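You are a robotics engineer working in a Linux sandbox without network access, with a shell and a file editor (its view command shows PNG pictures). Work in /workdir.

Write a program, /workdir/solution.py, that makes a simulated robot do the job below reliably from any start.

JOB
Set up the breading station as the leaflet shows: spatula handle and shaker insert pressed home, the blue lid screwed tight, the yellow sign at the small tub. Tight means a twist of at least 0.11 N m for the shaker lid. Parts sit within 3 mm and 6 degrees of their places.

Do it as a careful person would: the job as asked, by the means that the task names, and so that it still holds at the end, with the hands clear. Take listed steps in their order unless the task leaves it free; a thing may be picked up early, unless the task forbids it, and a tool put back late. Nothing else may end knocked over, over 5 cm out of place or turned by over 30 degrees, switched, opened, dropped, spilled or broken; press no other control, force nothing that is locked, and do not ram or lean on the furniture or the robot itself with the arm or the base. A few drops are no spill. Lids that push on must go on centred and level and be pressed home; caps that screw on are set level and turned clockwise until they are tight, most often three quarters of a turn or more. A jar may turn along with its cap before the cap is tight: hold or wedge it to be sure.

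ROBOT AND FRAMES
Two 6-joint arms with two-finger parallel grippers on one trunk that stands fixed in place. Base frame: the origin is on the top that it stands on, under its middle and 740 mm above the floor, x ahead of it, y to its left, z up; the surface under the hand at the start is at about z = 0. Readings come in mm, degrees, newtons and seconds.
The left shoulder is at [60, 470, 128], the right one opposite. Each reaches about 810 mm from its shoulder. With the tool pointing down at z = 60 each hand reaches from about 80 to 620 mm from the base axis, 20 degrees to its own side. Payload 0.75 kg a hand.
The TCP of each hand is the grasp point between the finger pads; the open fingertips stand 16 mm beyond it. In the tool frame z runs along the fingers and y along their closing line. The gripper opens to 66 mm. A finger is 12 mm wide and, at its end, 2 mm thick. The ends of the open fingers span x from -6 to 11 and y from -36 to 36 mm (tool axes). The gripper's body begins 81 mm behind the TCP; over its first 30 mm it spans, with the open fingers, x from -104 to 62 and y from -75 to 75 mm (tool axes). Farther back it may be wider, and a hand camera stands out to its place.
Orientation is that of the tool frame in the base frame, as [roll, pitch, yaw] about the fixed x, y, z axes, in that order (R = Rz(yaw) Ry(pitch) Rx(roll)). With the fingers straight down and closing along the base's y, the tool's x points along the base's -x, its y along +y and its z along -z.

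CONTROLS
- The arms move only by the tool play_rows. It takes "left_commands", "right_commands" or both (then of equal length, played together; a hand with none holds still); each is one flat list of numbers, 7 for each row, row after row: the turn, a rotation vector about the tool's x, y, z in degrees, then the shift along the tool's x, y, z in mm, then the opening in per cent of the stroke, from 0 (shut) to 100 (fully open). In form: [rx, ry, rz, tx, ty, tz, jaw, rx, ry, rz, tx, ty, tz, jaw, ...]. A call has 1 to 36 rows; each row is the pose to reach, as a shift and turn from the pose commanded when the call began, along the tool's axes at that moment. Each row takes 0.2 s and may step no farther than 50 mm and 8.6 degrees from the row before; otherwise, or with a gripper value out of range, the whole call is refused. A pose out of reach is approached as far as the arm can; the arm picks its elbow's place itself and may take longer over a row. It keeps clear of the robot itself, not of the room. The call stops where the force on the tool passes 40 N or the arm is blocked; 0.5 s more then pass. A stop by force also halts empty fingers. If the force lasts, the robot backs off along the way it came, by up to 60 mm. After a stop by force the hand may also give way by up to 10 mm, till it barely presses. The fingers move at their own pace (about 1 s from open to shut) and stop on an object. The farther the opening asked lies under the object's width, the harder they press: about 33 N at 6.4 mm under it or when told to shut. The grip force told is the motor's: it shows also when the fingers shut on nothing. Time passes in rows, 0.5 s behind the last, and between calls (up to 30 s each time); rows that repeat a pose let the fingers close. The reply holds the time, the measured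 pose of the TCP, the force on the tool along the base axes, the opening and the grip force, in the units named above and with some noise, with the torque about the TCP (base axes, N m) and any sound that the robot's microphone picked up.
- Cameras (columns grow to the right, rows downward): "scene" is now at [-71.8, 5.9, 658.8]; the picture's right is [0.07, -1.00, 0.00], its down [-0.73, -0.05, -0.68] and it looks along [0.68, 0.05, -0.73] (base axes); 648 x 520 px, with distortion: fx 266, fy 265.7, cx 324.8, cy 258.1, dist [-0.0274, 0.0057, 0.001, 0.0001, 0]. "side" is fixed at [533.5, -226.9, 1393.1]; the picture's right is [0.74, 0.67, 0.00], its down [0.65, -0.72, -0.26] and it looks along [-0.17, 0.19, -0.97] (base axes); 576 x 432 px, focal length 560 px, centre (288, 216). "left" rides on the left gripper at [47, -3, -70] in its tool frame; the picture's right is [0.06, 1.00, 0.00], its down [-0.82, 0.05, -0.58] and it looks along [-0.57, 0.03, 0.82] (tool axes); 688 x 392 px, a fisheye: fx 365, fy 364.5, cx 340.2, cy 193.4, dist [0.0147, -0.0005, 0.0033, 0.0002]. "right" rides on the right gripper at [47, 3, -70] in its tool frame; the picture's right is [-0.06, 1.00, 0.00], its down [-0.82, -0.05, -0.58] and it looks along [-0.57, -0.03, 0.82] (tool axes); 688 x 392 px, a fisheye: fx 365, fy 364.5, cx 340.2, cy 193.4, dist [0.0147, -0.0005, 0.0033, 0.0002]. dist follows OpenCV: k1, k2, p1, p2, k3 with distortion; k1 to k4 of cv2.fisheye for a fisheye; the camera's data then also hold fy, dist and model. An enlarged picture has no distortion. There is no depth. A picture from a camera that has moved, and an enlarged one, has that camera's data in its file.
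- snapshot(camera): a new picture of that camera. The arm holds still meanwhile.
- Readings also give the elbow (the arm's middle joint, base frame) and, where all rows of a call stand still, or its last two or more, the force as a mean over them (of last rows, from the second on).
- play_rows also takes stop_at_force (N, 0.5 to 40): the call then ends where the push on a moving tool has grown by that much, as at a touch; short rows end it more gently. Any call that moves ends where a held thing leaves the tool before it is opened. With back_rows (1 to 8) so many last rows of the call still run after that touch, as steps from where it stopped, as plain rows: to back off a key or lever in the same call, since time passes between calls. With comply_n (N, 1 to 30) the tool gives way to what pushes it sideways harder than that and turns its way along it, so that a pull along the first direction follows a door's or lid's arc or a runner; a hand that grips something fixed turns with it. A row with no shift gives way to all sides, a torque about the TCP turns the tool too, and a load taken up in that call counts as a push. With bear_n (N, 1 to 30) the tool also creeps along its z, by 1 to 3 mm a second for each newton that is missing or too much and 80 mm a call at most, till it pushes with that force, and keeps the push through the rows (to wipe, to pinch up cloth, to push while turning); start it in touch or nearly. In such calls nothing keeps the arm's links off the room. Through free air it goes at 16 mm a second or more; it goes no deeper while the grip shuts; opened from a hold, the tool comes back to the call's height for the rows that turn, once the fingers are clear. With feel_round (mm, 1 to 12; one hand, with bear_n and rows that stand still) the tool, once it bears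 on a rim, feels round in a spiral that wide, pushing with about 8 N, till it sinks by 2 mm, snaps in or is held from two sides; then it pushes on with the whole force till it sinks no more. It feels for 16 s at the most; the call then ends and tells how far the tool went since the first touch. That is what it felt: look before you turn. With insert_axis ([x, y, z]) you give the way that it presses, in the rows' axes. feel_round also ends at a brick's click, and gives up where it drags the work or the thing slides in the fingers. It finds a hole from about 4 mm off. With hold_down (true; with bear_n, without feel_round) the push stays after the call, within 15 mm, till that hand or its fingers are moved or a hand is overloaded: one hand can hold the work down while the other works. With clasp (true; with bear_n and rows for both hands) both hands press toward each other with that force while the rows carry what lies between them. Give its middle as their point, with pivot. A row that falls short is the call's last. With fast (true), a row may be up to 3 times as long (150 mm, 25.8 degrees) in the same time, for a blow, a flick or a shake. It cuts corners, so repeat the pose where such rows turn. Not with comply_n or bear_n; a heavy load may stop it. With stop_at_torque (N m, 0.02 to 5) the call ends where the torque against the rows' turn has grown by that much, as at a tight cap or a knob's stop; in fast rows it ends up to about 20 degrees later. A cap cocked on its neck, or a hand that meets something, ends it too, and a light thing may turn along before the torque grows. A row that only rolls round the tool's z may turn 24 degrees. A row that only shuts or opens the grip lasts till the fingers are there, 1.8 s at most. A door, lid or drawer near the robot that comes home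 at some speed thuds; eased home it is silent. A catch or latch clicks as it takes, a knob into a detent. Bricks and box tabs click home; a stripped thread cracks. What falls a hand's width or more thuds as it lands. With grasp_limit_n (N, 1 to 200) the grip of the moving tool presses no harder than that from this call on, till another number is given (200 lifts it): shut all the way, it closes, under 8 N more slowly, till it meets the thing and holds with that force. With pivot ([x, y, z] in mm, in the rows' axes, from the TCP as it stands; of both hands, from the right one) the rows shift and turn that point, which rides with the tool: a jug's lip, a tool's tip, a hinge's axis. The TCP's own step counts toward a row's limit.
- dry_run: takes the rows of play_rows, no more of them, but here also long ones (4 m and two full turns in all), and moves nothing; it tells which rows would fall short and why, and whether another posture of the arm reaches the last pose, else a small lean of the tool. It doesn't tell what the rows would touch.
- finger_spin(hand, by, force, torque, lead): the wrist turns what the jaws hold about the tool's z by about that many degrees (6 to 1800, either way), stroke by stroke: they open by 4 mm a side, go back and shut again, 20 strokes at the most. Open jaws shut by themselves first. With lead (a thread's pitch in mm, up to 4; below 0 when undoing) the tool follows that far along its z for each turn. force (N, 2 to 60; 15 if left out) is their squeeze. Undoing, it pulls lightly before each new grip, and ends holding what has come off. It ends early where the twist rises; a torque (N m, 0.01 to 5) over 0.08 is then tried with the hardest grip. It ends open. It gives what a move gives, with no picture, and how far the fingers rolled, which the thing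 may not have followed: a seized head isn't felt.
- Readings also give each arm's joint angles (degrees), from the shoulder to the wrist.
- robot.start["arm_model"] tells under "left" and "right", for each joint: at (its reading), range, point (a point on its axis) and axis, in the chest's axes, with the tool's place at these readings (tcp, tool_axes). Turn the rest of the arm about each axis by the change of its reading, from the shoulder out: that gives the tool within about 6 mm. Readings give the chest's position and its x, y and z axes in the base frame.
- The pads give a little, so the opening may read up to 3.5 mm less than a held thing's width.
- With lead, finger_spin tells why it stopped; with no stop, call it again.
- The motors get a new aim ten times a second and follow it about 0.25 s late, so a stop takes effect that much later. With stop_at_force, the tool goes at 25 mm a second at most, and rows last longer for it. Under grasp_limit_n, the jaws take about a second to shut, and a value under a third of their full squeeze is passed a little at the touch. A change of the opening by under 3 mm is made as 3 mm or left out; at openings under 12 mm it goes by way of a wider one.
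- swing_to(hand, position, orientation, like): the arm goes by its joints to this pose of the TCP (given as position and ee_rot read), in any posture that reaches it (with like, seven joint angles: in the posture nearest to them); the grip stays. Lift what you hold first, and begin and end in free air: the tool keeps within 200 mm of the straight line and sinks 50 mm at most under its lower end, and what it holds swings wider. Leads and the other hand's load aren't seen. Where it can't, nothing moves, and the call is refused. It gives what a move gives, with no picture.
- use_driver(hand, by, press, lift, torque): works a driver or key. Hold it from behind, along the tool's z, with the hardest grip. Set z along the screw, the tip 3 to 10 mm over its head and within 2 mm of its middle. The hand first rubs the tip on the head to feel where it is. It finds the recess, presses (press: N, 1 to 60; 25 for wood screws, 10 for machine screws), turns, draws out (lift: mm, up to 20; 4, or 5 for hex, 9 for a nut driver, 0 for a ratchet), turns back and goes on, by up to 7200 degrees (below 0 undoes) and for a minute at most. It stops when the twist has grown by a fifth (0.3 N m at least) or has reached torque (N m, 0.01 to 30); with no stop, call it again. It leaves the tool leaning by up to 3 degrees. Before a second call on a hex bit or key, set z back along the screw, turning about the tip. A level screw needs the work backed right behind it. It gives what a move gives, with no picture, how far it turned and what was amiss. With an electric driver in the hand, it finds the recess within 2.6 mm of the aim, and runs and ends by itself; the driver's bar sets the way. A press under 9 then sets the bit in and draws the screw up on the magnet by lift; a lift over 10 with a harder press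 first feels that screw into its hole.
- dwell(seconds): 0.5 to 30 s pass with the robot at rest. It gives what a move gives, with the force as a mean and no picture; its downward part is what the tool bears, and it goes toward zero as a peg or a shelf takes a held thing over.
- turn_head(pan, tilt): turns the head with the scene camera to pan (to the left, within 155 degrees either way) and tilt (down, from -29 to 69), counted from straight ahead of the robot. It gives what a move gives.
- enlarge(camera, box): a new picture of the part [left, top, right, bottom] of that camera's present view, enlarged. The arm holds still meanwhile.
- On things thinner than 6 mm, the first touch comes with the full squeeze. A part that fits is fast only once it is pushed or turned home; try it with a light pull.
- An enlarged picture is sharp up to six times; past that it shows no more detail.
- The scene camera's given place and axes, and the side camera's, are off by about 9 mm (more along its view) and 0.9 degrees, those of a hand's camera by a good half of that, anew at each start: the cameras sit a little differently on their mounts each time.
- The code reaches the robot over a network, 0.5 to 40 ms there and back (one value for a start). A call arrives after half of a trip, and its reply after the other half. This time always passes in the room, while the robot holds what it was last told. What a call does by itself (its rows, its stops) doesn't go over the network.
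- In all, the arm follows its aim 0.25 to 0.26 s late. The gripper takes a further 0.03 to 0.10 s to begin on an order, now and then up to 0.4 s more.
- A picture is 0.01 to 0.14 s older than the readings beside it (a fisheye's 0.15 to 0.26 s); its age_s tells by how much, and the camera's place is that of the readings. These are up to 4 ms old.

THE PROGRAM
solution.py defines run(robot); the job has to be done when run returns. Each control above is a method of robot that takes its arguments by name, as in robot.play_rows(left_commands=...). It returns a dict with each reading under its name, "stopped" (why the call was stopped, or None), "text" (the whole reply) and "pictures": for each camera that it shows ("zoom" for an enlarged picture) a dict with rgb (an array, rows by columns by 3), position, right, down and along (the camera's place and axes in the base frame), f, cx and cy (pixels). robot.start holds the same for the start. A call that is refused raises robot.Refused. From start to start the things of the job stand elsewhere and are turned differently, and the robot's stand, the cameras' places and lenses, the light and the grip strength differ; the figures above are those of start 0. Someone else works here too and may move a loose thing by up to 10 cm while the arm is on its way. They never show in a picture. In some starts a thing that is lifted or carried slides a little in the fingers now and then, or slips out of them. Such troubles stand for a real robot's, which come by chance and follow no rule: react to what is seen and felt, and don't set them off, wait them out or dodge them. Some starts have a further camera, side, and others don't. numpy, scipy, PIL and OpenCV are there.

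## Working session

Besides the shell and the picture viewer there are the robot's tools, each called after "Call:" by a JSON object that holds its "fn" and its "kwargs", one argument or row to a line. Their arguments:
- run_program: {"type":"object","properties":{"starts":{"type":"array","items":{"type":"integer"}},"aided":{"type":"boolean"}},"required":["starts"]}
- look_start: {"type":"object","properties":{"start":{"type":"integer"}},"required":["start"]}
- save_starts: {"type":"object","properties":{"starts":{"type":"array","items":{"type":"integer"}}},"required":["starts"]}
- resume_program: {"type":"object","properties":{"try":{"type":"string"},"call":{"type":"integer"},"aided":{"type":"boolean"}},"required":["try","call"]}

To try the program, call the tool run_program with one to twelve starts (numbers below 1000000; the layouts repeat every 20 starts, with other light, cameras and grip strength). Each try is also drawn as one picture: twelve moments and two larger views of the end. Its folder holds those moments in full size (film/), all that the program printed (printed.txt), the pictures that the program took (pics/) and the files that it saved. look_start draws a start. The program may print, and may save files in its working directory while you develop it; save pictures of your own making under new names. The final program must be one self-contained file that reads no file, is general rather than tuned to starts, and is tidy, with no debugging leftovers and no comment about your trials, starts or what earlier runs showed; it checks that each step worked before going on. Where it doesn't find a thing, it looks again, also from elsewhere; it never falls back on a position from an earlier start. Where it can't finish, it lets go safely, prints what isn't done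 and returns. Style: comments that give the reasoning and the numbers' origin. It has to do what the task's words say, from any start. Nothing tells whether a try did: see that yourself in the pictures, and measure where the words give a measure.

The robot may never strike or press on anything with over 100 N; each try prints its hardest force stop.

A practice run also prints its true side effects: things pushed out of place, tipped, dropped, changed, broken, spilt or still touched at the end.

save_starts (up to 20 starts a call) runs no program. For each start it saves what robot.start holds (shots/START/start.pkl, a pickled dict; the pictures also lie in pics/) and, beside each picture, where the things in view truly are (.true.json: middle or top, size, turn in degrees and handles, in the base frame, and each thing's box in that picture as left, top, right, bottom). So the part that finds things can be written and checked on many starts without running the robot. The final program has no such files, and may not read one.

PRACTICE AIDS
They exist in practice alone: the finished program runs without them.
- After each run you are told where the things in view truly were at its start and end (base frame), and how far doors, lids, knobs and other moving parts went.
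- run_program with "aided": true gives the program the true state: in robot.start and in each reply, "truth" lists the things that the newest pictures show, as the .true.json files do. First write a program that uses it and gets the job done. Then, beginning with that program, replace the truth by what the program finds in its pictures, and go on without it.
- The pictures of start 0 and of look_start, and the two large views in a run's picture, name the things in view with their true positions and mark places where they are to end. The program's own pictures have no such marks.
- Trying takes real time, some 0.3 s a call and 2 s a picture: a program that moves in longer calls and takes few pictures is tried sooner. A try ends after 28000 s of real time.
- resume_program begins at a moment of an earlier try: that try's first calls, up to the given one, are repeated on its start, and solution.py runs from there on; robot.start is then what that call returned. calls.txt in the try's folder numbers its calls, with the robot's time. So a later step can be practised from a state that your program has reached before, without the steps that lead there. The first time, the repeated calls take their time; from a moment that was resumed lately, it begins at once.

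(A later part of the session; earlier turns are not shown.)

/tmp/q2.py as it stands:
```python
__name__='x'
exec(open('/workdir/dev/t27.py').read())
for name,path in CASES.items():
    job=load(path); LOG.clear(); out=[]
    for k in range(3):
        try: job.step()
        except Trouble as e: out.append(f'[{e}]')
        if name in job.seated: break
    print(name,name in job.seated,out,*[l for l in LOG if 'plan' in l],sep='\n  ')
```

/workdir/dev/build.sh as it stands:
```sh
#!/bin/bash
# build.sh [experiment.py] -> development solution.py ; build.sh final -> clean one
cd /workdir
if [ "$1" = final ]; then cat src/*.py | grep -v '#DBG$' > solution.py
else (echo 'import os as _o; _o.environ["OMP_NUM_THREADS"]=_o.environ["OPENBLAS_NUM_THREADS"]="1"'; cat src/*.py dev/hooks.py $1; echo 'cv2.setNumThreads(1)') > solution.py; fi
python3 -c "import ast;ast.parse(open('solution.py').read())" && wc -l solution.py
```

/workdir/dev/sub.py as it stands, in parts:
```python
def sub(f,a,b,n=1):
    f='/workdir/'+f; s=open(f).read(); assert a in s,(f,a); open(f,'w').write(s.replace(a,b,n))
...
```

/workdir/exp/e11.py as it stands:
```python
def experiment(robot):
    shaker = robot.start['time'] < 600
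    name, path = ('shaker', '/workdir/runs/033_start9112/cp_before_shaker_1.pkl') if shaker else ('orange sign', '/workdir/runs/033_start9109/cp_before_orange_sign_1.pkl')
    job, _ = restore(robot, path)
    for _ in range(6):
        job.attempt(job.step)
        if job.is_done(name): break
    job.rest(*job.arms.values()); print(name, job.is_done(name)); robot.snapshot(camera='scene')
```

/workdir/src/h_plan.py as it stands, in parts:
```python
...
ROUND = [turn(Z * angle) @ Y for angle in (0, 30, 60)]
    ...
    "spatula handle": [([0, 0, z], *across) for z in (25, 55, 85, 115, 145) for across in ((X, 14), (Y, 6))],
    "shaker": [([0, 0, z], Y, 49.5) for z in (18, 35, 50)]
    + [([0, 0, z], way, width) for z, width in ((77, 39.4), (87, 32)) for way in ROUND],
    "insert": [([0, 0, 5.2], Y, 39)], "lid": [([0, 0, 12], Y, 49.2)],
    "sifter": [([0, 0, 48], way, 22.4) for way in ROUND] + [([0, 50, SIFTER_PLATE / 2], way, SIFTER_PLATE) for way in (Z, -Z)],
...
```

Call:
{"fn": "resume_program", "kwargs": {
  "try": "033_start9112",
  "call": 225
}}

```text
start 9112: the program ran to its end; ended at 517 s after 115 calls; force stops 0; side effects: none; picture: runs/034_start9112/film.png
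truly, at the start (base frame, mm): breading board middle [373.0, 117.0, 27.0], turned -90.0 degrees; small breading tub middle [250.0, 494.0, 26.0], turned -78.0 degrees; mayo sign middle [265.0, 375.0, 25.0], turned -78.0 degrees; large breading tub middle [414.0, 518.0, 29.0], turned -78.0 degrees; crumbs sign middle [343.0, 391.0, 25.0], turned -78.0 degrees; crumb sifter middle [438.0, -160.0, 33.0], turned -71.0 degrees; spatula head middle [374.0, -296.0, 42.0], turned -71.0 degrees; herb shaker middle [318.0, -181.0, 50.0], turned -71.0 degrees; spatula handle middle [492.0, -263.0, 89.0], turned -71.0 degrees; shaker insert middle [241.0, -213.0, 10.0], turned -71.0 degrees; shaker lid middle [280.0, -305.0, 17.0], turned -71.0 degrees; utensil tray middle [373.0, -231.0, 22.0], turned -71.0 degrees; breading station leaflet middle [623.0, 117.0, 133.0], turned -90.0 degrees; tub tray middle [347.0, 468.0, 7.0], turned -78.0 degrees
truly, at the end (base frame, mm): breading board middle [373.0, 117.0, 27.0], turned -90.0 degrees; small breading tub middle [250.0, 494.0, 26.0], turned -78.0 degrees; mayo sign middle [265.0, 375.0, 25.0], turned -78.0 degrees; large breading tub middle [414.0, 518.0, 29.0], turned -78.0 degrees; crumbs sign middle [343.0, 391.0, 25.0], turned -78.0 degrees; crumb sifter middle [436.0, -161.0, 33.0], turned -71.0 degrees; spatula head middle [456.0, 202.0, 50.0], turned 90.0 degrees; herb shaker middle [516.0, -100.0, 34.0], turned -161.0 degrees; spatula handle middle [456.0, 202.0, 152.0], turned 91.0 degrees; shaker insert middle [239.0, -213.0, 10.0], turned -71.0 degrees; shaker lid middle [277.0, -305.0, 17.0], turned -71.0 degrees; tub tray middle [347.0, 468.0, 7.0], turned -78.0 degrees
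the fingers did not get the shaker
the fingers did not get the shaker
the fingers did not get the shaker
the fingers did not get the shaker
the fingers did not get the shaker
the fingers did not get the shaker
shaker False
cpu 28 pictures 125
```

Call:
{"fn": "resume_program", "kwargs": {
  "try": "033_start9109",
  "call": 625
}}

```text
start 9109: the program ran to its end; ended at 951 s after 50 calls; force stops 0; side effects: none; picture: runs/035_start9109/film.png
truly, at the start (base frame, mm): breading board middle [373.0, -33.0, 27.0], turned -90.0 degrees; small breading tub middle [242.0, 335.0, 26.0], turned -74.0 degrees; mayo sign middle [264.0, 216.0, 25.0], turned -74.0 degrees; large breading tub middle [403.0, 369.0, 29.0], turned -74.0 degrees; crumbs sign middle [341.0, 238.0, 25.0], turned -74.0 degrees; crumb sifter middle [432.0, -290.0, 33.0], turned -83.0 degrees; spatula head middle [340.0, -409.0, 42.0], turned -83.0 degrees; herb shaker middle [310.0, -284.0, 50.0], turned -83.0 degrees; spatula handle middle [462.0, -402.0, 89.0], turned -83.0 degrees; shaker insert middle [228.0, -299.0, 10.0], turned -83.0 degrees; shaker lid middle [246.0, -398.0, 17.0], turned -83.0 degrees; utensil tray middle [353.0, -345.0, 22.0], turned -83.0 degrees; tub tray middle [340.0, 315.0, 7.0], turned -74.0 degrees; breading station leaflet middle [634.0, -24.0, 133.0], turned -90.0 degrees
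truly, at the end (base frame, mm): breading board middle [374.0, -32.0, 27.0], turned -90.0 degrees; small breading tub middle [356.0, 50.0, 34.0], turned -91.0 degrees; mayo sign middle [272.0, 52.0, 33.0], turned -91.0 degrees; large breading tub middle [353.0, -105.0, 37.0], turned -90.0 degrees; crumbs sign middle [272.0, -105.0, 33.0], turned -90.0 degrees; crumb sifter middle [353.0, -106.0, 45.0], turned -90.0 degrees; spatula head middle [458.0, 53.0, 50.0], turned -90.0 degrees; herb shaker middle [456.0, -106.0, 58.0], turned -90.0 degrees; spatula handle middle [458.0, 53.0, 152.0], turned -91.0 degrees; shaker insert middle [456.0, -106.0, 101.0], turned 104.0 degrees; shaker lid middle [456.0, -106.0, 97.0], turned -90.0 degrees; utensil tray middle [353.0, -345.0, 22.0], turned -83.0 degrees; tub tray middle [340.0, 315.0, 7.0], turned -75.0 degrees
orange sign True
cpu 15 pictures 238
```

```bash
cd /workdir && dev/build.sh final; grep -E "gripped|settle|TROUBLE|shaker: q|plan " runs/034_start9112/log.txt | cut -c1-150 | head -30; ls runs/034_start9112/over | head -12 | tr '\n' ' '
```

```text
2737 solution.py
 354.1   1.6       shaker: q 0.77 n 260 sur 1 step [ 0.9  0.6 -0.7] [-0.8 -0.3 -1. ]
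 354.1   3.0    plan shaker: odd True 56 picks 316 places, direct 1.8
 364.6   3.4       shaker: q 0.75 n 260 sur 0 step [ 0.3  0.  -0.2] [-0.2 -0.  -0.2]
 364.6   3.7       shaker: q 0.61 n 260 sur 0 step [-0.4  0.3 -0. ] [ 0.1  0.1 -0. ]
 368.4   3.9       settle right [-2.7  1.2 -1.3] turn [ 0.   0.6 -0.2]
 369.8   4.0       settle right [-1.8 -0.  -1.5] turn [-0.2  0.3 -0.2]
 370.7   4.0       settle right [-1.7 -0.1 -1.5] turn [-0.2  0.3 -0.2]
 371.6   4.0       settle right [-1.3 -0.3 -1.4] turn [-0.2  0.3 -0.3]
 372.6   4.0       settle right [-1.2 -0.2 -1.2] turn [-0.2  0.3 -0.3]
 373.5   4.0       settle right [-0.7 -0.3 -0.5] turn [-0.2  0.2 -0.3]
 374.8   4.0    gripped shaker: 37.4
 374.8   4.0 TROUBLE the fingers did not get the shaker
 385.6   5.7       shaker: q 0.75 n 260 sur 0 step [-0.1  0.3 -0.1] [-0.  -0.   0.1]
 385.6   6.4    plan shaker: odd True 52 picks 316 places, direct 2.6
 393.9   6.8       shaker: q 0.72 n 260 sur 0 step [-0.2  0.2 -0. ] [-0.1 -0.1  0. ]
 393.9   7.0       shaker: q 0.56 n 260 sur 1 step [-0.7 -0.2  0.1] [0.  0.  0.2]
 397.4   7.3       settle right [-4.9  4.4  0.5] turn [-0.2 -0.3  0.6]
 399.0   7.3       settle right [0.2 0.8 2.7] turn [ 0.2 -0.5 -0.2]
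 400.1   7.3       settle right [-0.1 -1.   1.2] turn [ 0.  -0.2 -0.3]
 401.4   7.3    gripped shaker: 37.4
 401.4   7.3 TROUBLE the fingers did not get the shaker
 410.2   8.9       shaker: q 0.74 n 260 sur 0 step [-0.1 -0.1 -0. ] [ 0.  -0.1  0.1]
 410.2   9.8    plan shaker: odd True 48 picks 316 places, direct 3.6
 418.0  10.2       shaker: q 0.75 n 260 sur 0 step [-0.  0. -0.] [ 0.  -0.1  0. ]
 418.0  10.6       shaker: q 0.52 n 260 sur 0 step [ 0.2 -0.1 -0.3] [ 0. -0.  0.]
 421.8  10.8       settle right [ 0.1  2.  -1. ] turn [ 0.2 -0.1  0.1]
 423.0  10.8       settle right [-0.1  1.3  0.2] turn [-0.1 -0.1 -0.1]
 424.3  10.8    gripped shaker: 37.6
 424.3  10.8 TROUBLE the fingers did not get the shaker
 433.5  12.4       shaker: q 0.73 n 260 sur 0 step [-0.1 -0.   0. ] [ 0.1 -0.1  0.3]
084_scene.jpg 085_scene.jpg 086_scene.jpg 087_scene.jpg 088_scene.jpg 089_scene.jpg 090_right.jpg 091_scene.jpg 092_scene.jpg 093_scene.jpg 094_scene.jpg 095_scene.jpg 
```

```bash
cd /workdir && python3 - <<'E'
exec(open('dev/sub.py').read())
f='src/h_plan.py'
sub(f,'''    "shaker": [([0, 0, z], Y, 49.5) for z in (18, 35, 50)]
    + [([0, 0, z], way, width) for z, width in ((77, 39.4), (87, 32)) for way in ROUND],
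''','''    "shaker": [([0, 0, z], Y, 49.5) for z in (18, 35, 50)] + [([0, 0, z], way, 39.4) for z in (77, 84) for way in ROUND],
''')
E
python3 dev/t27.py | head -6; python3 /tmp/q2.py | head -5; dev/build.sh exp/e11.py
```

```text
shaker 54 rise 20
   [ 8.7 25.7 13.8] 8.7 right 39.4 61.4 [ 0.  0. 84.] 1.5 utensil tray
   [ 8.7 38.9 25.8] 8.7 right 39.4 61.4 [ 0.  0. 84.] 1.1 utensil tray
   [ 8.4 20.2  8.4] 8.4 right 39.4 61.4 [ 0.  0. 84.] 1.6 utensil tray
   [ 8.3 39.5 18.6] 8.3 right 39.4 61.4 [ 0.  0. 84.] 1.1 utensil tray
   [ 8.2 32.3 26.9] 8.0 right 39.4 61.4 [ 0.  0. 84.] 1.2 utensil tray
shaker
  True
  []
     plan shaker: odd True 54 picks 316 places, direct 1.9
orange sign
2900 solution.py
```

Call:
{"fn": "resume_program", "kwargs": {
  "try": "033_start9112",
  "call": 225
}}

```text
start 9112: the program ran to its end; ended at 821 s after 230 calls; force stops 0; side effects: none; picture: runs/036_start9112/film.png
truly, at the start (base frame, mm): breading board middle [373.0, 117.0, 27.0], turned -90.0 degrees; small breading tub middle [250.0, 494.0, 26.0], turned -78.0 degrees; mayo sign middle [265.0, 375.0, 25.0], turned -78.0 degrees; large breading tub middle [414.0, 518.0, 29.0], turned -78.0 degrees; crumbs sign middle [343.0, 391.0, 25.0], turned -78.0 degrees; crumb sifter middle [438.0, -160.0, 33.0], turned -71.0 degrees; spatula head middle [374.0, -296.0, 42.0], turned -71.0 degrees; herb shaker middle [318.0, -181.0, 50.0], turned -71.0 degrees; spatula handle middle [492.0, -263.0, 89.0], turned -71.0 degrees; shaker insert middle [241.0, -213.0, 10.0], turned -71.0 degrees; shaker lid middle [280.0, -305.0, 17.0], turned -71.0 degrees; utensil tray middle [373.0, -231.0, 22.0], turned -71.0 degrees; breading station leaflet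 middle [623.0, 117.0, 133.0], turned -90.0 degrees; tub tray middle [347.0, 468.0, 7.0], turned -78.0 degrees
truly, at the end (base frame, mm): breading board middle [373.0, 117.0, 27.0], turned -90.0 degrees; small breading tub middle [250.0, 494.0, 26.0], turned -78.0 degrees; mayo sign middle [265.0, 375.0, 25.0], turned -78.0 degrees; large breading tub middle [414.0, 518.0, 29.0], turned -78.0 degrees; crumbs sign middle [343.0, 391.0, 25.0], turned -78.0 degrees; crumb sifter middle [436.0, -161.0, 33.0], turned -71.0 degrees; spatula head middle [456.0, 202.0, 50.0], turned 90.0 degrees; herb shaker middle [457.0, 43.0, 58.0], turned -90.0 degrees; spatula handle middle [456.0, 202.0, 152.0], turned 91.0 degrees; shaker insert middle [239.0, -213.0, 10.0], turned -71.0 degrees; shaker lid middle [277.0, -305.0, 17.0], turned -71.0 degrees; tub tray middle [347.0, 468.0, 7.0], turned -78.0 degrees
the shaker and its place are not both to be seen
the shaker did not go in
the shaker has slid in the fingers
the shaker is not where it was
shaker True
cpu 90 pictures 158
```

```bash
cd /workdir && dev/build.sh final; cp solution.py dev/final_037.py; grep -E "gripped|TROUBLE|plan |NOTE|SEATED|off shaker" runs/036_start9112/log.txt | cut -c1-130 | head -50
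```

```text
2736 solution.py
 354.1   2.0    off shaker: [  45.1 -103.4   22.5   89.1  -35.3   63.8]
 354.1   3.6    plan shaker: odd True 56 picks 316 places, direct 1.8
 375.1   4.8    gripped shaker: 37.6
 391.9  10.4 TROUBLE the shaker and its place are not both to be seen
 397.2  10.9    plan shaker: odd False 1 picks 25 places, direct 7.9
 397.2  11.1    plan shaker: handover inf after 0
 423.4  15.7    off shaker: [-1.2 -0.  27.  -0.2  0.1  0.1]
 425.3  15.7    off shaker: [-0.2  0.8 25.6  0.2 -0.3  0. ]
 426.2  15.7    off shaker: [ 0.2  0.8 20.8  0.3 -0.3  0.1]
 427.2  15.7    off shaker: [ 1.3  2.  20.7  0.5 -0.7  0.1]
 445.1  15.7    off shaker: [ 1.3  2.4 18.2  0.7 -1.8  1.8]
 445.8  15.8    off shaker: [ 0.3  2.4 19.1  0.2 -0.6  0.4]
 464.0  15.8    off shaker: [ 0.4  2.1 17.2  0.8 -2.3 -0.5]
 464.9  15.8    off shaker: [ 0.5  2.3 17.6  0.  -1.   0.6]
 466.1  15.8 TROUBLE the shaker did not go in
 468.7  16.3    plan shaker: odd False 1 picks 25 places, direct 9.7
 468.7  16.5    plan shaker: handover inf after 0
 484.5  21.3 TROUBLE the shaker has slid in the fingers
 655.5  59.1 NOTE found shaker q 0.79 at [189  41  46] tilt 0 
 668.0  59.3    off shaker: [-2.635e+02 -3.900e+00 -1.100e+01  2.000e-01 -5.000e-01  2.820e+01]
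 668.0  59.5    plan shaker: odd False 32 picks 36 places, direct 0.2
 674.7  61.5 TROUBLE the shaker is not where it was
 740.0  80.9 NOTE found shaker q 0.84 at [194 119  46] tilt 1 
 752.8  81.1    off shaker: [-258.8   74.   -11.3    0.5   -0.5   27.5]
 752.8  81.3    plan shaker: odd False 36 picks 36 places, direct 0.3
 768.2  82.4    gripped shaker: 49.2
 790.1  87.0    off shaker: [-0.2  0.3 28.9  0.   0.3  0.4]
 791.8  87.1    off shaker: [-1.  -0.6 22.5 -0.2  0.1 -0.1]
 792.5  87.1    off shaker: [-0.9 -1.5 22.6 -0.4  0.  -0.1]
 793.5  87.1    off shaker: [-1.4 -2.7 22.  -0.4 -0.3 -0.3]
 800.2  87.1    off shaker: [ 0.5 -1.9  0.1 -1.1 -3.2  0.1]
 801.2  87.1    off shaker: [ 0.5 -1.9  0.1 -1.1 -3.2  0.2]
 804.8  88.4    off shaker: [-1.5 -1.   0.6 -0.1  0.  -0.5]
 804.8  88.4    SEATED shaker fast False
```

```bash
cd /workdir && cmp solution.py dev/final_037.py && grep -c -E "DBG|note\(|checkpoint|Dev\." solution.py; rm -rf /tmp/src_ctx12c; cp -r src /tmp/src_ctx12c
```

```text
0
```

Call:
{"fn": "run_program", "kwargs": {
  "starts": [10000,10002,10003,10005,10009,10010,10011,10012,10013,10017,10018,10019]
}}

```text
start 10000: the program ran to its end; ended at 837 s after 602 calls; force stops 0; side effects: none; picture: runs/037_start10000/film.png
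truly, at the start (base frame, mm): breading board middle [373.0, 67.0, 27.0], turned -90.0 degrees; small breading tub middle [270.0, 415.0, 26.0], turned -77.0 degrees; mayo sign middle [287.0, 296.0, 25.0], turned -77.0 degrees; large breading tub middle [433.0, 443.0, 29.0], turned -77.0 degrees; crumbs sign middle [365.0, 314.0, 25.0], turned -77.0 degrees; crumb sifter middle [439.0, -215.0, 33.0], turned -76.0 degrees; spatula head middle [364.0, -344.0, 42.0], turned -76.0 degrees; herb shaker middle [317.0, -225.0, 50.0], turned -76.0 degrees; spatula handle middle [484.0, -322.0, 89.0], turned -76.0 degrees; shaker insert middle [238.0, -251.0, 10.0], turned -76.0 degrees; shaker lid middle [269.0, -346.0, 17.0], turned -76.0 degrees; utensil tray middle [368.0, -279.0, 22.0], turned -76.0 degrees; breading station leaflet middle [623.0, 67.0, 133.0], turned -90.0 degrees; tub tray middle [367.0, 392.0, 7.0], turned -77.0 degrees
truly, at the end (base frame, mm): breading board middle [373.0, 68.0, 27.0], turned -90.0 degrees; small breading tub middle [354.0, 150.0, 34.0], turned -90.0 degrees; mayo sign middle [272.0, 150.0, 33.0], turned -90.0 degrees; large breading tub middle [355.0, -6.0, 37.0], turned -90.0 degrees; crumbs sign middle [270.0, -6.0, 33.0], turned -90.0 degrees; crumb sifter middle [355.0, -6.0, 45.0], turned -90.0 degrees; spatula head middle [456.0, 153.0, 50.0], turned -90.0 degrees; herb shaker middle [456.0, -6.0, 58.0], turned -91.0 degrees; spatula handle middle [456.0, 153.0, 152.0], turned -89.0 degrees; shaker insert middle [456.0, -6.0, 101.0], turned 120.0 degrees; shaker lid middle [456.0, -6.0, 97.0], turned -16.0 degrees; tub tray middle [368.0, 392.0, 7.0], turned -77.0 degrees
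The station is set up.

start 10002: the program ran to its end; ended at 921 s after 658 calls; force stops 0; side effects: none; picture: runs/037_start10002/film.png
truly, at the start (base frame, mm): breading board middle [373.0, 67.0, 27.0], turned -90.0 degrees; small breading tub middle [271.0, 441.0, 26.0], turned -79.0 degrees; mayo sign middle [284.0, 321.0, 25.0], turned -79.0 degrees; large breading tub middle [435.0, 462.0, 29.0], turned -79.0 degrees; crumbs sign middle [363.0, 336.0, 25.0], turned -79.0 degrees; crumb sifter middle [443.0, -200.0, 33.0], turned -81.0 degrees; spatula head middle [356.0, -322.0, 42.0], turned -81.0 degrees; herb shaker middle [321.0, -199.0, 50.0], turned -81.0 degrees; spatula handle middle [478.0, -310.0, 89.0], turned -81.0 degrees; shaker insert middle [240.0, -217.0, 10.0], turned -81.0 degrees; shaker lid middle [262.0, -315.0, 17.0], turned -81.0 degrees; utensil tray middle [366.0, -257.0, 22.0], turned -81.0 degrees; breading station leaflet middle [623.0, 67.0, 133.0], turned -90.0 degrees; tub tray middle [368.0, 414.0, 7.0], turned -79.0 degrees
truly, at the end (base frame, mm): breading board middle [373.0, 67.0, 27.0], turned -90.0 degrees; small breading tub middle [355.0, 149.0, 34.0], turned -90.0 degrees; mayo sign middle [271.0, 149.0, 33.0], turned -90.0 degrees; large breading tub middle [354.0, -7.0, 37.0], turned -90.0 degrees; crumbs sign middle [271.0, -7.0, 33.0], turned -90.0 degrees; crumb sifter middle [354.0, -7.0, 45.0], turned -90.0 degrees; spatula head middle [456.0, 152.0, 50.0], turned -90.0 degrees; herb shaker middle [456.0, -7.0, 58.0], turned -90.0 degrees; spatula handle middle [456.0, 152.0, 152.0], turned -88.0 degrees; shaker insert middle [456.0, -7.0, 101.0], turned 136.0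 degrees; shaker lid middle [456.0, -7.0, 97.0], turned 73.0 degrees; tub tray middle [367.0, 414.0, 7.0], turned -79.0 degrees
the lid and its place are not both to be seen
no hand can bring the lid to its place
no hand can bring the lid to its place
The station is set up.

start 10003: the program ran to its end; ended at 983 s after 668 calls; force stops 0; side effects: none; picture: runs/037_start10003/film.png
truly, at the start (base frame, mm): breading board middle [323.0, 117.0, 27.0], turned -90.0 degrees; small breading tub middle [250.0, 534.0, 26.0], turned -95.0 degrees; mayo sign middle [230.0, 415.0, 25.0], turned -95.0 degrees; large breading tub middle [414.0, 510.0, 29.0], turned -95.0 degrees; crumbs sign middle [310.0, 409.0, 25.0], turned -95.0 degrees; crumb sifter middle [392.0, -149.0, 33.0], turned -81.0 degrees; spatula head middle [305.0, -271.0, 42.0], turned -81.0 degrees; herb shaker middle [270.0, -148.0, 50.0], turned -81.0 degrees; spatula handle middle [427.0, -259.0, 89.0], turned -81.0 degrees; shaker insert middle [189.0, -166.0, 10.0], turned -81.0 degrees; shaker lid middle [211.0, -264.0, 17.0], turned -81.0 degrees; utensil tray middle [315.0, -207.0, 22.0], turned -81.0 degrees; breading station leaflet middle [573.0, 117.0, 133.0], turned -90.0 degrees; tub tray middle [336.0, 482.0, 7.0], turned -95.0 degrees
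truly, at the end (base frame, mm): breading board middle [323.0, 117.0, 27.0], turned -90.0 degrees; small breading tub middle [305.0, 199.0, 34.0], turned -90.0 degrees; mayo sign middle [221.0, 199.0, 33.0], turned -90.0 degrees; large breading tub middle [305.0, 42.0, 37.0], turned -90.0 degrees; crumbs sign middle [222.0, 43.0, 33.0], turned -90.0 degrees; crumb sifter middle [304.0, 41.0, 45.0], turned -90.0 degrees; spatula head middle [406.0, 202.0, 50.0], turned -90.0 degrees; herb shaker middle [406.0, 43.0, 58.0], turned -90.0 degrees; spatula handle middle [406.0, 202.0, 152.0], turned -89.0 degrees; shaker insert middle [406.0, 43.0, 101.0], turned 12.0 degrees; shaker lid middle [406.0, 43.0, 97.0], turned -82.0 degrees; tub tray middle [335.0, 482.0, 7.0], turned -95.0 degrees
the orange sign is not seen in its place
The station is set up.

start 10005: the program ran to its end; ended at 893 s after 658 calls; force stops 0; side effects: none; picture: runs/037_start10005/film.png
truly, at the start (base frame, mm): breading board middle [373.0, 67.0, 27.0], turned -90.0 degrees; small breading tub middle [283.0, 448.0, 26.0], turned -82.0 degrees; mayo sign middle [290.0, 328.0, 25.0], turned -82.0 degrees; large breading tub middle [448.0, 461.0, 29.0], turned -82.0 degrees; crumbs sign middle [369.0, 339.0, 25.0], turned -82.0 degrees; crumb sifter middle [441.0, -196.0, 33.0], turned -83.0 degrees; spatula head middle [351.0, -315.0, 42.0], turned -83.0 degrees; herb shaker middle [319.0, -191.0, 50.0], turned -83.0 degrees; spatula handle middle [473.0, -307.0, 89.0], turned -83.0 degrees; shaker insert middle [238.0, -207.0, 10.0], turned -83.0 degrees; shaker lid middle [256.0, -306.0, 17.0], turned -83.0 degrees; utensil tray middle [362.0, -251.0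, 22.0], turned -83.0 degrees; breading station leaflet middle [623.0, 67.0, 133.0], turned -90.0 degrees; tub tray middle [379.0, 416.0, 7.0], turned -82.0 degrees
truly, at the end (base frame, mm): breading board middle [373.0, 67.0, 27.0], turned -90.0 degrees; small breading tub middle [354.0, 149.0, 34.0], turned -90.0 degrees; mayo sign middle [271.0, 150.0, 33.0], turned -90.0 degrees; large breading tub middle [354.0, -8.0, 37.0], turned -90.0 degrees; crumbs sign middle [271.0, -6.0, 33.0], turned -90.0 degrees; crumb sifter middle [354.0, -6.0, 45.0], turned -90.0 degrees; spatula head middle [456.0, 152.0, 50.0], turned -90.0 degrees; herb shaker middle [456.0, -7.0, 58.0], turned -90.0 degrees; spatula handle middle [456.0, 152.0, 152.0], turned -90.0 degrees; shaker insert middle [456.0, -7.0, 101.0], turned 83.0 degrees; shaker lid middle [456.0, -7.0, 97.0], turned -105.0 degrees; tub tray middle [378.0, 416.0, 7.0], turned -82.0 degrees
the insert is not where it was
The station is set up.

start 10009: the program ran to its end; ended at 792 s after 601 calls; force stops 0; side effects: none; picture: runs/037_start10009/film.png
truly, at the start (base frame, mm): breading board middle [373.0, -33.0, 27.0], turned -90.0 degrees; small breading tub middle [242.0, 335.0, 26.0], turned -74.0 degrees; mayo sign middle [264.0, 216.0, 25.0], turned -74.0 degrees; large breading tub middle [403.0, 369.0, 29.0], turned -74.0 degrees; crumbs sign middle [341.0, 238.0, 25.0], turned -74.0 degrees; crumb sifter middle [432.0, -290.0, 33.0], turned -83.0 degrees; spatula head middle [340.0, -409.0, 42.0], turned -83.0 degrees; herb shaker middle [310.0, -284.0, 50.0], turned -83.0 degrees; spatula handle middle [462.0, -402.0, 89.0], turned -83.0 degrees; shaker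 insert middle [228.0, -299.0, 10.0], turned -83.0 degrees; shaker lid middle [246.0, -398.0, 17.0], turned -83.0 degrees; utensil tray middle [353.0, -345.0, 22.0], turned -83.0 degrees; breading station leaflet middle [634.0, -24.0, 133.0], turned -90.0 degrees; tub tray middle [340.0, 315.0, 7.0], turned -74.0 degrees
truly, at the end (base frame, mm): breading board middle [373.0, -33.0, 27.0], turned -90.0 degrees; small breading tub middle [355.0, 48.0, 34.0], turned -90.0 degrees; mayo sign middle [271.0, 50.0, 33.0], turned -90.0 degrees; large breading tub middle [355.0, -106.0, 37.0], turned -90.0 degrees; crumbs sign middle [272.0, -107.0, 33.0], turned -90.0 degrees; crumb sifter middle [356.0, -108.0, 45.0], turned -90.0 degrees; spatula head middle [456.0, 53.0, 50.0], turned -90.0 degrees; herb shaker middle [456.0, -107.0, 58.0], turned -90.0 degrees; spatula handle middle [456.0, 53.0, 152.0], turned -91.0 degrees; shaker insert middle [456.0, -107.0, 101.0], turned 0.0 degrees; shaker lid middle [456.0, -107.0, 97.0], turned -91.0 degrees; utensil tray middle [353.0, -345.0, 22.0], turned -83.0 degrees; tub tray middle [340.0, 315.0, 7.0], turned -75.0 degrees
the small tub has slid in the fingers
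The station is set up.

start 10010: the program ran to its end; ended at 849 s after 625 calls; force stops 0; side effects: none; picture: runs/037_start10010/film.png
truly, at the start (base frame, mm): breading board middle [373.0, 117.0, 27.0], turned -90.0 degrees; small breading tub middle [281.0, 503.0, 26.0], turned -80.0 degrees; mayo sign middle [292.0, 383.0, 25.0], turned -80.0 degrees; large breading tub middle [445.0, 522.0, 29.0], turned -80.0 degrees; crumbs sign middle [371.0, 397.0, 25.0], turned -80.0 degrees; crumb sifter middle [431.0, -181.0, 33.0], turned -85.0 degrees; spatula head middle [336.0, -297.0, 42.0], turned -85.0 degrees; herb shaker middle [310.0, -172.0, 50.0], turned -85.0 degrees; spatula handle middle [459.0, -294.0, 89.0], turned -85.0 degrees; shaker insert middle [228.0, -184.0, 10.0], turned -85.0 degrees; shaker lid middle [243.0, -283.0, 17.0], turned -85.0 degrees; utensil tray middle [351.0, -233.0, 22.0], turned -85.0 degrees; breading station leaflet middle [623.0, 117.0, 133.0], turned -90.0 degrees; tub tray middle [377.0, 474.0, 7.0], turned -80.0 degrees
truly, at the end (base frame, mm): breading board middle [374.0, 118.0, 27.0], turned -90.0 degrees; small breading tub middle [355.0, 200.0, 34.0], turned -89.0 degrees; mayo sign middle [271.0, 200.0, 33.0], turned -90.0 degrees; large breading tub middle [356.0, 44.0, 37.0], turned -90.0 degrees; crumbs sign middle [273.0, 44.0, 33.0], turned -89.0 degrees; crumb sifter middle [356.0, 44.0, 45.0], turned -90.0 degrees; spatula head middle [457.0, 204.0, 50.0], turned -90.0 degrees; herb shaker middle [457.0, 45.0, 58.0], turned -90.0 degrees; spatula handle middle [457.0, 204.0, 152.0], turned -88.0 degrees; shaker insert middle [457.0, 45.0, 101.0], turned -167.0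 degrees; shaker lid middle [457.0, 45.0, 97.0], turned -75.0 degrees; tub tray middle [377.0, 474.0, 7.0], turned -80.0 degrees
The station is set up.

start 10011: the program ran to its end; ended at 770 s after 592 calls; force stops 0; side effects: none; picture: runs/037_start10011/film.png
truly, at the start (base frame, mm): breading board middle [373.0, -33.0, 27.0], turned -90.0 degrees; small breading tub middle [244.0, 320.0, 26.0], turned -77.0 degrees; mayo sign middle [262.0, 201.0, 25.0], turned -77.0 degrees; large breading tub middle [407.0, 348.0, 29.0], turned -77.0 degrees; crumbs sign middle [340.0, 220.0, 25.0], turned -77.0 degrees; crumb sifter middle [423.0, -297.0, 33.0], turned -79.0 degrees; spatula head middle [339.0, -422.0, 42.0], turned -79.0 degrees; herb shaker middle [301.0, -300.0, 50.0], turned -79.0 degrees; spatula handle middle [461.0, -407.0, 89.0], turned -79.0 degrees; shaker insert middle [220.0, -320.0, 10.0], turned -79.0 degrees; shaker lid middle [245.0, -417.0, 17.0], turned -79.0 degrees; utensil tray middle [348.0, -357.0, 22.0], turned -79.0 degrees; breading station leaflet middle [629.0, -28.0, 133.0], turned -91.0 degrees; tub tray middle [342.0, 297.0, 7.0], turned -77.0 degrees
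truly, at the end (base frame, mm): breading board middle [373.0, -33.0, 27.0], turned -90.0 degrees; small breading tub middle [353.0, 50.0, 34.0], turned -90.0 degrees; mayo sign middle [271.0, 50.0, 33.0], turned -90.0 degrees; large breading tub middle [354.0, -108.0, 37.0], turned -90.0 degrees; crumbs sign middle [271.0, -107.0, 33.0], turned -90.0 degrees; crumb sifter middle [354.0, -108.0, 45.0], turned -90.0 degrees; spatula head middle [457.0, 51.0, 50.0], turned -90.0 degrees; herb shaker middle [456.0, -107.0, 58.0], turned -89.0 degrees; spatula handle middle [457.0, 51.0, 152.0], turned -92.0 degrees; shaker insert middle [456.0, -107.0, 101.0], turned 60.0 degrees; shaker lid middle [456.0, -107.0, 97.0], turned -14.0 degrees; utensil tray middle [348.0, -357.0, 22.0], turned -79.0 degrees; tub tray middle [342.0, 297.0, 7.0], turned -77.0 degrees
the large tub has slid in the fingers
The station is set up.

start 10012: the program ran to its end; ended at 853 s after 634 calls; force stops 0; side effects: none; picture: runs/037_start10012/film.png
truly, at the start (base frame, mm): breading board middle [373.0, 117.0, 27.0], turned -90.0 degrees; small breading tub middle [250.0, 494.0, 26.0], turned -78.0 degrees; mayo sign middle [265.0, 375.0, 25.0], turned -78.0 degrees; large breading tub middle [414.0, 518.0, 29.0], turned -78.0 degrees; crumbs sign middle [343.0, 391.0, 25.0], turned -78.0 degrees; crumb sifter middle [438.0, -160.0, 33.0], turned -71.0 degrees; spatula head middle [374.0, -296.0, 42.0], turned -71.0 degrees; herb shaker middle [318.0, -181.0, 50.0], turned -71.0 degrees; spatula handle middle [492.0, -263.0, 89.0], turned -71.0 degrees; shaker insert middle [241.0, -213.0, 10.0], turned -71.0 degrees; shaker lid middle [280.0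, -305.0, 17.0], turned -71.0 degrees; utensil tray middle [373.0, -231.0, 22.0], turned -71.0 degrees; breading station leaflet middle [623.0, 117.0, 133.0], turned -90.0 degrees; tub tray middle [347.0, 468.0, 7.0], turned -78.0 degrees
truly, at the end (base frame, mm): breading board middle [375.0, 119.0, 27.0], turned -91.0 degrees; small breading tub middle [357.0, 201.0, 34.0], turned -90.0 degrees; mayo sign middle [273.0, 202.0, 33.0], turned -90.0 degrees; large breading tub middle [355.0, 45.0, 37.0], turned -91.0 degrees; crumbs sign middle [271.0, 46.0, 33.0], turned -91.0 degrees; crumb sifter middle [355.0, 46.0, 45.0], turned -90.0 degrees; spatula head middle [459.0, 202.0, 50.0], turned -91.0 degrees; herb shaker middle [457.0, 44.0, 58.0], turned -91.0 degrees; spatula handle middle [459.0, 202.0, 152.0], turned -90.0 degrees; shaker insert middle [457.0, 44.0, 101.0], turned -168.0 degrees; shaker lid middle [457.0, 44.0, 97.0], turned 0.0 degrees; tub tray middle [347.0, 469.0, 7.0], turned -78.0 degrees
The station is set up.

start 10013: the program ran to its end; ended at 795 s after 587 calls; force stops 0; side effects: none; picture: runs/037_start10013/film.png
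truly, at the start (base frame, mm): breading board middle [373.0, 17.0, 27.0], turned -90.0 degrees; small breading tub middle [249.0, 368.0, 26.0], turned -77.0 degrees; mayo sign middle [265.0, 249.0, 25.0], turned -77.0 degrees; large breading tub middle [412.0, 394.0, 29.0], turned -77.0 degrees; crumbs sign middle [343.0, 266.0, 25.0], turned -77.0 degrees; crumb sifter middle [446.0, -232.0, 33.0], turned -78.0 degrees; spatula head middle [365.0, -358.0, 42.0], turned -78.0 degrees; herb shaker middle [324.0, -237.0, 50.0], turned -78.0 degrees; spatula handle middle [487.0, -340.0, 89.0], turned -78.0 degrees; shaker insert middle [244.0, -259.0, 10.0], turned -78.0 degrees; shaker lid middle [271.0, -356.0, 17.0], turned -78.0 degrees; breading station leaflet middle [623.0, 17.0, 133.0], turned -90.0 degrees; utensil tray middle [372.0, -293.0, 22.0], turned -78.0 degrees; tub tray middle [347.0, 344.0, 7.0], turned -77.0 degrees
truly, at the end (base frame, mm): breading board middle [374.0, 19.0, 27.0], turned -90.0 degrees; small breading tub middle [355.0, 101.0, 34.0], turned -91.0 degrees; mayo sign middle [272.0, 102.0, 33.0], turned -90.0 degrees; large breading tub middle [354.0, -55.0, 37.0], turned -90.0 degrees; crumbs sign middle [271.0, -55.0, 33.0], turned -90.0 degrees; crumb sifter middle [354.0, -55.0, 45.0], turned -91.0 degrees; spatula head middle [457.0, 104.0, 50.0], turned -90.0 degrees; herb shaker middle [456.0, -56.0, 58.0], turned -91.0 degrees; spatula handle middle [457.0, 104.0, 152.0], turned -91.0 degrees; shaker insert middle [456.0, -56.0, 101.0], turned -135.0 degrees; shaker lid middle [456.0, -56.0, 97.0], turned 14.0 degrees; tub tray middle [347.0, 344.0, 7.0], turned -77.0 degrees
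The station is set up.

start 10017: the program ran to its end; ended at 926 s after 633 calls; force stops 0; side effects: none; picture: runs/037_start10017/film.png
truly, at the start (base frame, mm): breading board middle [336.0, 67.0, 27.0], turned -179.0 degrees; small breading tub middle [286.0, 468.0, 26.0], turned -87.0 degrees; mayo sign middle [283.0, 347.0, 25.0], turned -87.0 degrees; large breading tub middle [451.0, 467.0, 29.0], turned -87.0 degrees; crumbs sign middle [363.0, 352.0, 25.0], turned -87.0 degrees; crumb sifter middle [434.0, -173.0, 33.0], turned -76.0 degrees; spatula head middle [357.0, -302.0, 42.0], turned -76.0 degrees; herb shaker middle [312.0, -182.0, 50.0], turned -76.0 degrees; spatula handle middle [477.0, -281.0, 89.0], turned -76.0 degrees; shaker insert middle [233.0, -206.0, 10.0], turned -76.0 degrees; shaker lid middle [262.0, -302.0, 17.0], turned -76.0 degrees; utensil tray middle [362.0, -237.0, 22.0], turned -76.0 degrees; breading station leaflet middle [623.0, 67.0, 133.0], turned -90.0 degrees; tub tray middle [378.0, 428.0, 7.0], turned -87.0 degrees
truly, at the end (base frame, mm): breading board middle [349.0, 127.0, 27.0], turned -179.0 degrees; small breading tub middle [431.0, 147.0, 34.0], turned -179.0 degrees; mayo sign middle [429.0, 230.0, 33.0], turned -179.0 degrees; large breading tub middle [275.0, 145.0, 37.0], turned -179.0 degrees; crumbs sign middle [272.0, 227.0, 33.0], turned -179.0 degrees; crumb sifter middle [273.0, 145.0, 45.0], turned -179.0 degrees; spatula head middle [436.0, 46.0, 50.0], turned -179.0 degrees; herb shaker middle [276.0, 42.0, 58.0], turned -179.0 degrees; spatula handle middle [436.0, 46.0, 152.0], turned -177.0 degrees; shaker insert middle [276.0, 42.0, 101.0], turned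 -134.0 degrees; shaker lid middle [276.0, 42.0, 97.0], turned 1.0 degrees; tub tray middle [378.0, 428.0, 7.0], turned -87.0 degrees
The station is set up.

start 10018: the program ran to its end; ended at 860 s after 626 calls; force stops 0; side effects: none; picture: runs/037_start10018/film.png
truly, at the start (base frame, mm): breading board middle [373.0, 117.0, 27.0], turned -90.0 degrees; small breading tub middle [247.0, 488.0, 26.0], turned -78.0 degrees; mayo sign middle [262.0, 368.0, 25.0], turned -78.0 degrees; large breading tub middle [411.0, 512.0, 29.0], turned -78.0 degrees; crumbs sign middle [340.0, 385.0, 25.0], turned -78.0 degrees; crumb sifter middle [439.0, -139.0, 33.0], turned -79.0 degrees; spatula head middle [357.0, -264.0, 42.0], turned -79.0 degrees; herb shaker middle [318.0, -142.0, 50.0], turned -79.0 degrees; spatula handle middle [478.0, -248.0, 89.0], turned -79.0 degrees; shaker insert middle [237.0, -163.0, 10.0], turned -79.0 degrees; shaker lid middle [262.0, -260.0, 17.0], turned -79.0 degrees; utensil tray middle [364.0, -199.0, 22.0], turned -79.0 degrees; breading station leaflet middle [624.0, 105.0, 133.0], turned -90.0 degrees; tub tray middle [345.0, 462.0, 7.0], turned -78.0 degrees
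truly, at the end (base frame, mm): breading board middle [373.0, 117.0, 27.0], turned -90.0 degrees; small breading tub middle [355.0, 198.0, 34.0], turned -90.0 degrees; mayo sign middle [272.0, 198.0, 33.0], turned -90.0 degrees; large breading tub middle [354.0, 42.0, 37.0], turned -90.0 degrees; crumbs sign middle [271.0, 43.0, 33.0], turned -90.0 degrees; crumb sifter middle [354.0, 42.0, 45.0], turned -90.0 degrees; spatula head middle [457.0, 201.0, 50.0], turned -90.0 degrees; herb shaker middle [456.0, 43.0, 58.0], turned -90.0 degrees; spatula handle middle [457.0, 201.0, 152.0], turned -89.0 degrees; shaker lid middle [456.0, 43.0, 97.0], turned -15.0 degrees; tub tray middle [344.0, 463.0, 7.0], turned -78.0 degrees
The station is set up.

start 10019: the program ran to its end; ended at 880 s after 673 calls; force stops 0; side effects: none; picture: runs/037_start10019/film.png
truly, at the start (base frame, mm): breading board middle [373.0, 117.0, 27.0], turned -90.0 degrees; small breading tub middle [264.0, 508.0, 26.0], turned -82.0 degrees; mayo sign middle [270.0, 388.0, 25.0], turned -82.0 degrees; large breading tub middle [429.0, 520.0, 29.0], turned -82.0 degrees; crumbs sign middle [349.0, 399.0, 25.0], turned -82.0 degrees; crumb sifter middle [435.0, -158.0, 33.0], turned -81.0 degrees; spatula head middle [347.0, -279.0, 42.0], turned -81.0 degrees; herb shaker middle [313.0, -156.0, 50.0], turned -81.0 degrees; spatula handle middle [469.0, -269.0, 89.0], turned -81.0 degrees; shaker insert middle [232.0, -173.0, 10.0], turned -81.0 degrees; shaker lid middle [253.0, -271.0, 17.0], turned -81.0 degrees; utensil tray middle [358.0, -215.0, 22.0], turned -81.0 degrees; breading station leaflet middle [623.0, 117.0, 133.0], turned -90.0 degrees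; tub tray middle [359.0, 476.0, 7.0], turned -82.0 degrees
truly, at the end (base frame, mm): breading board middle [373.0, 117.0, 27.0], turned -90.0 degrees; small breading tub middle [355.0, 199.0, 34.0], turned -90.0 degrees; mayo sign middle [271.0, 199.0, 33.0], turned -90.0 degrees; large breading tub middle [354.0, 43.0, 37.0], turned -90.0 degrees; crumbs sign middle [272.0, 42.0, 33.0], turned -90.0 degrees; crumb sifter middle [354.0, 44.0, 45.0], turned -90.0 degrees; spatula head middle [456.0, 201.0, 50.0], turned -90.0 degrees; herb shaker middle [456.0, 43.0, 58.0], turned -90.0 degrees; spatula handle middle [456.0, 201.0, 152.0], turned -90.0 degrees; shaker insert middle [456.0, 43.0, 101.0], turned 13.0 degrees; shaker lid middle [456.0, 43.0, 97.0], turned -1.0 degrees; tub tray middle [359.0, 476.0, 7.0], turned -82.0 degrees
the sifter did not go in
The station is set up.
```

```bash
cd /workdir; ls runs | tail -15; cmp solution.py dev/final_037.py && echo same; ls runs/037_start10017; ls runs/037_start10017/pics | wc -l
```

```text
034_start9112
035_start9109
036_start9112
037_start10000
037_start10002
037_start10003
037_start10005
037_start10009
037_start10010
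037_start10011
037_start10012
037_start10013
037_start10017
037_start10018
037_start10019
same
calls.txt
film
film.png
pics
printed.txt
solution.py
456
```

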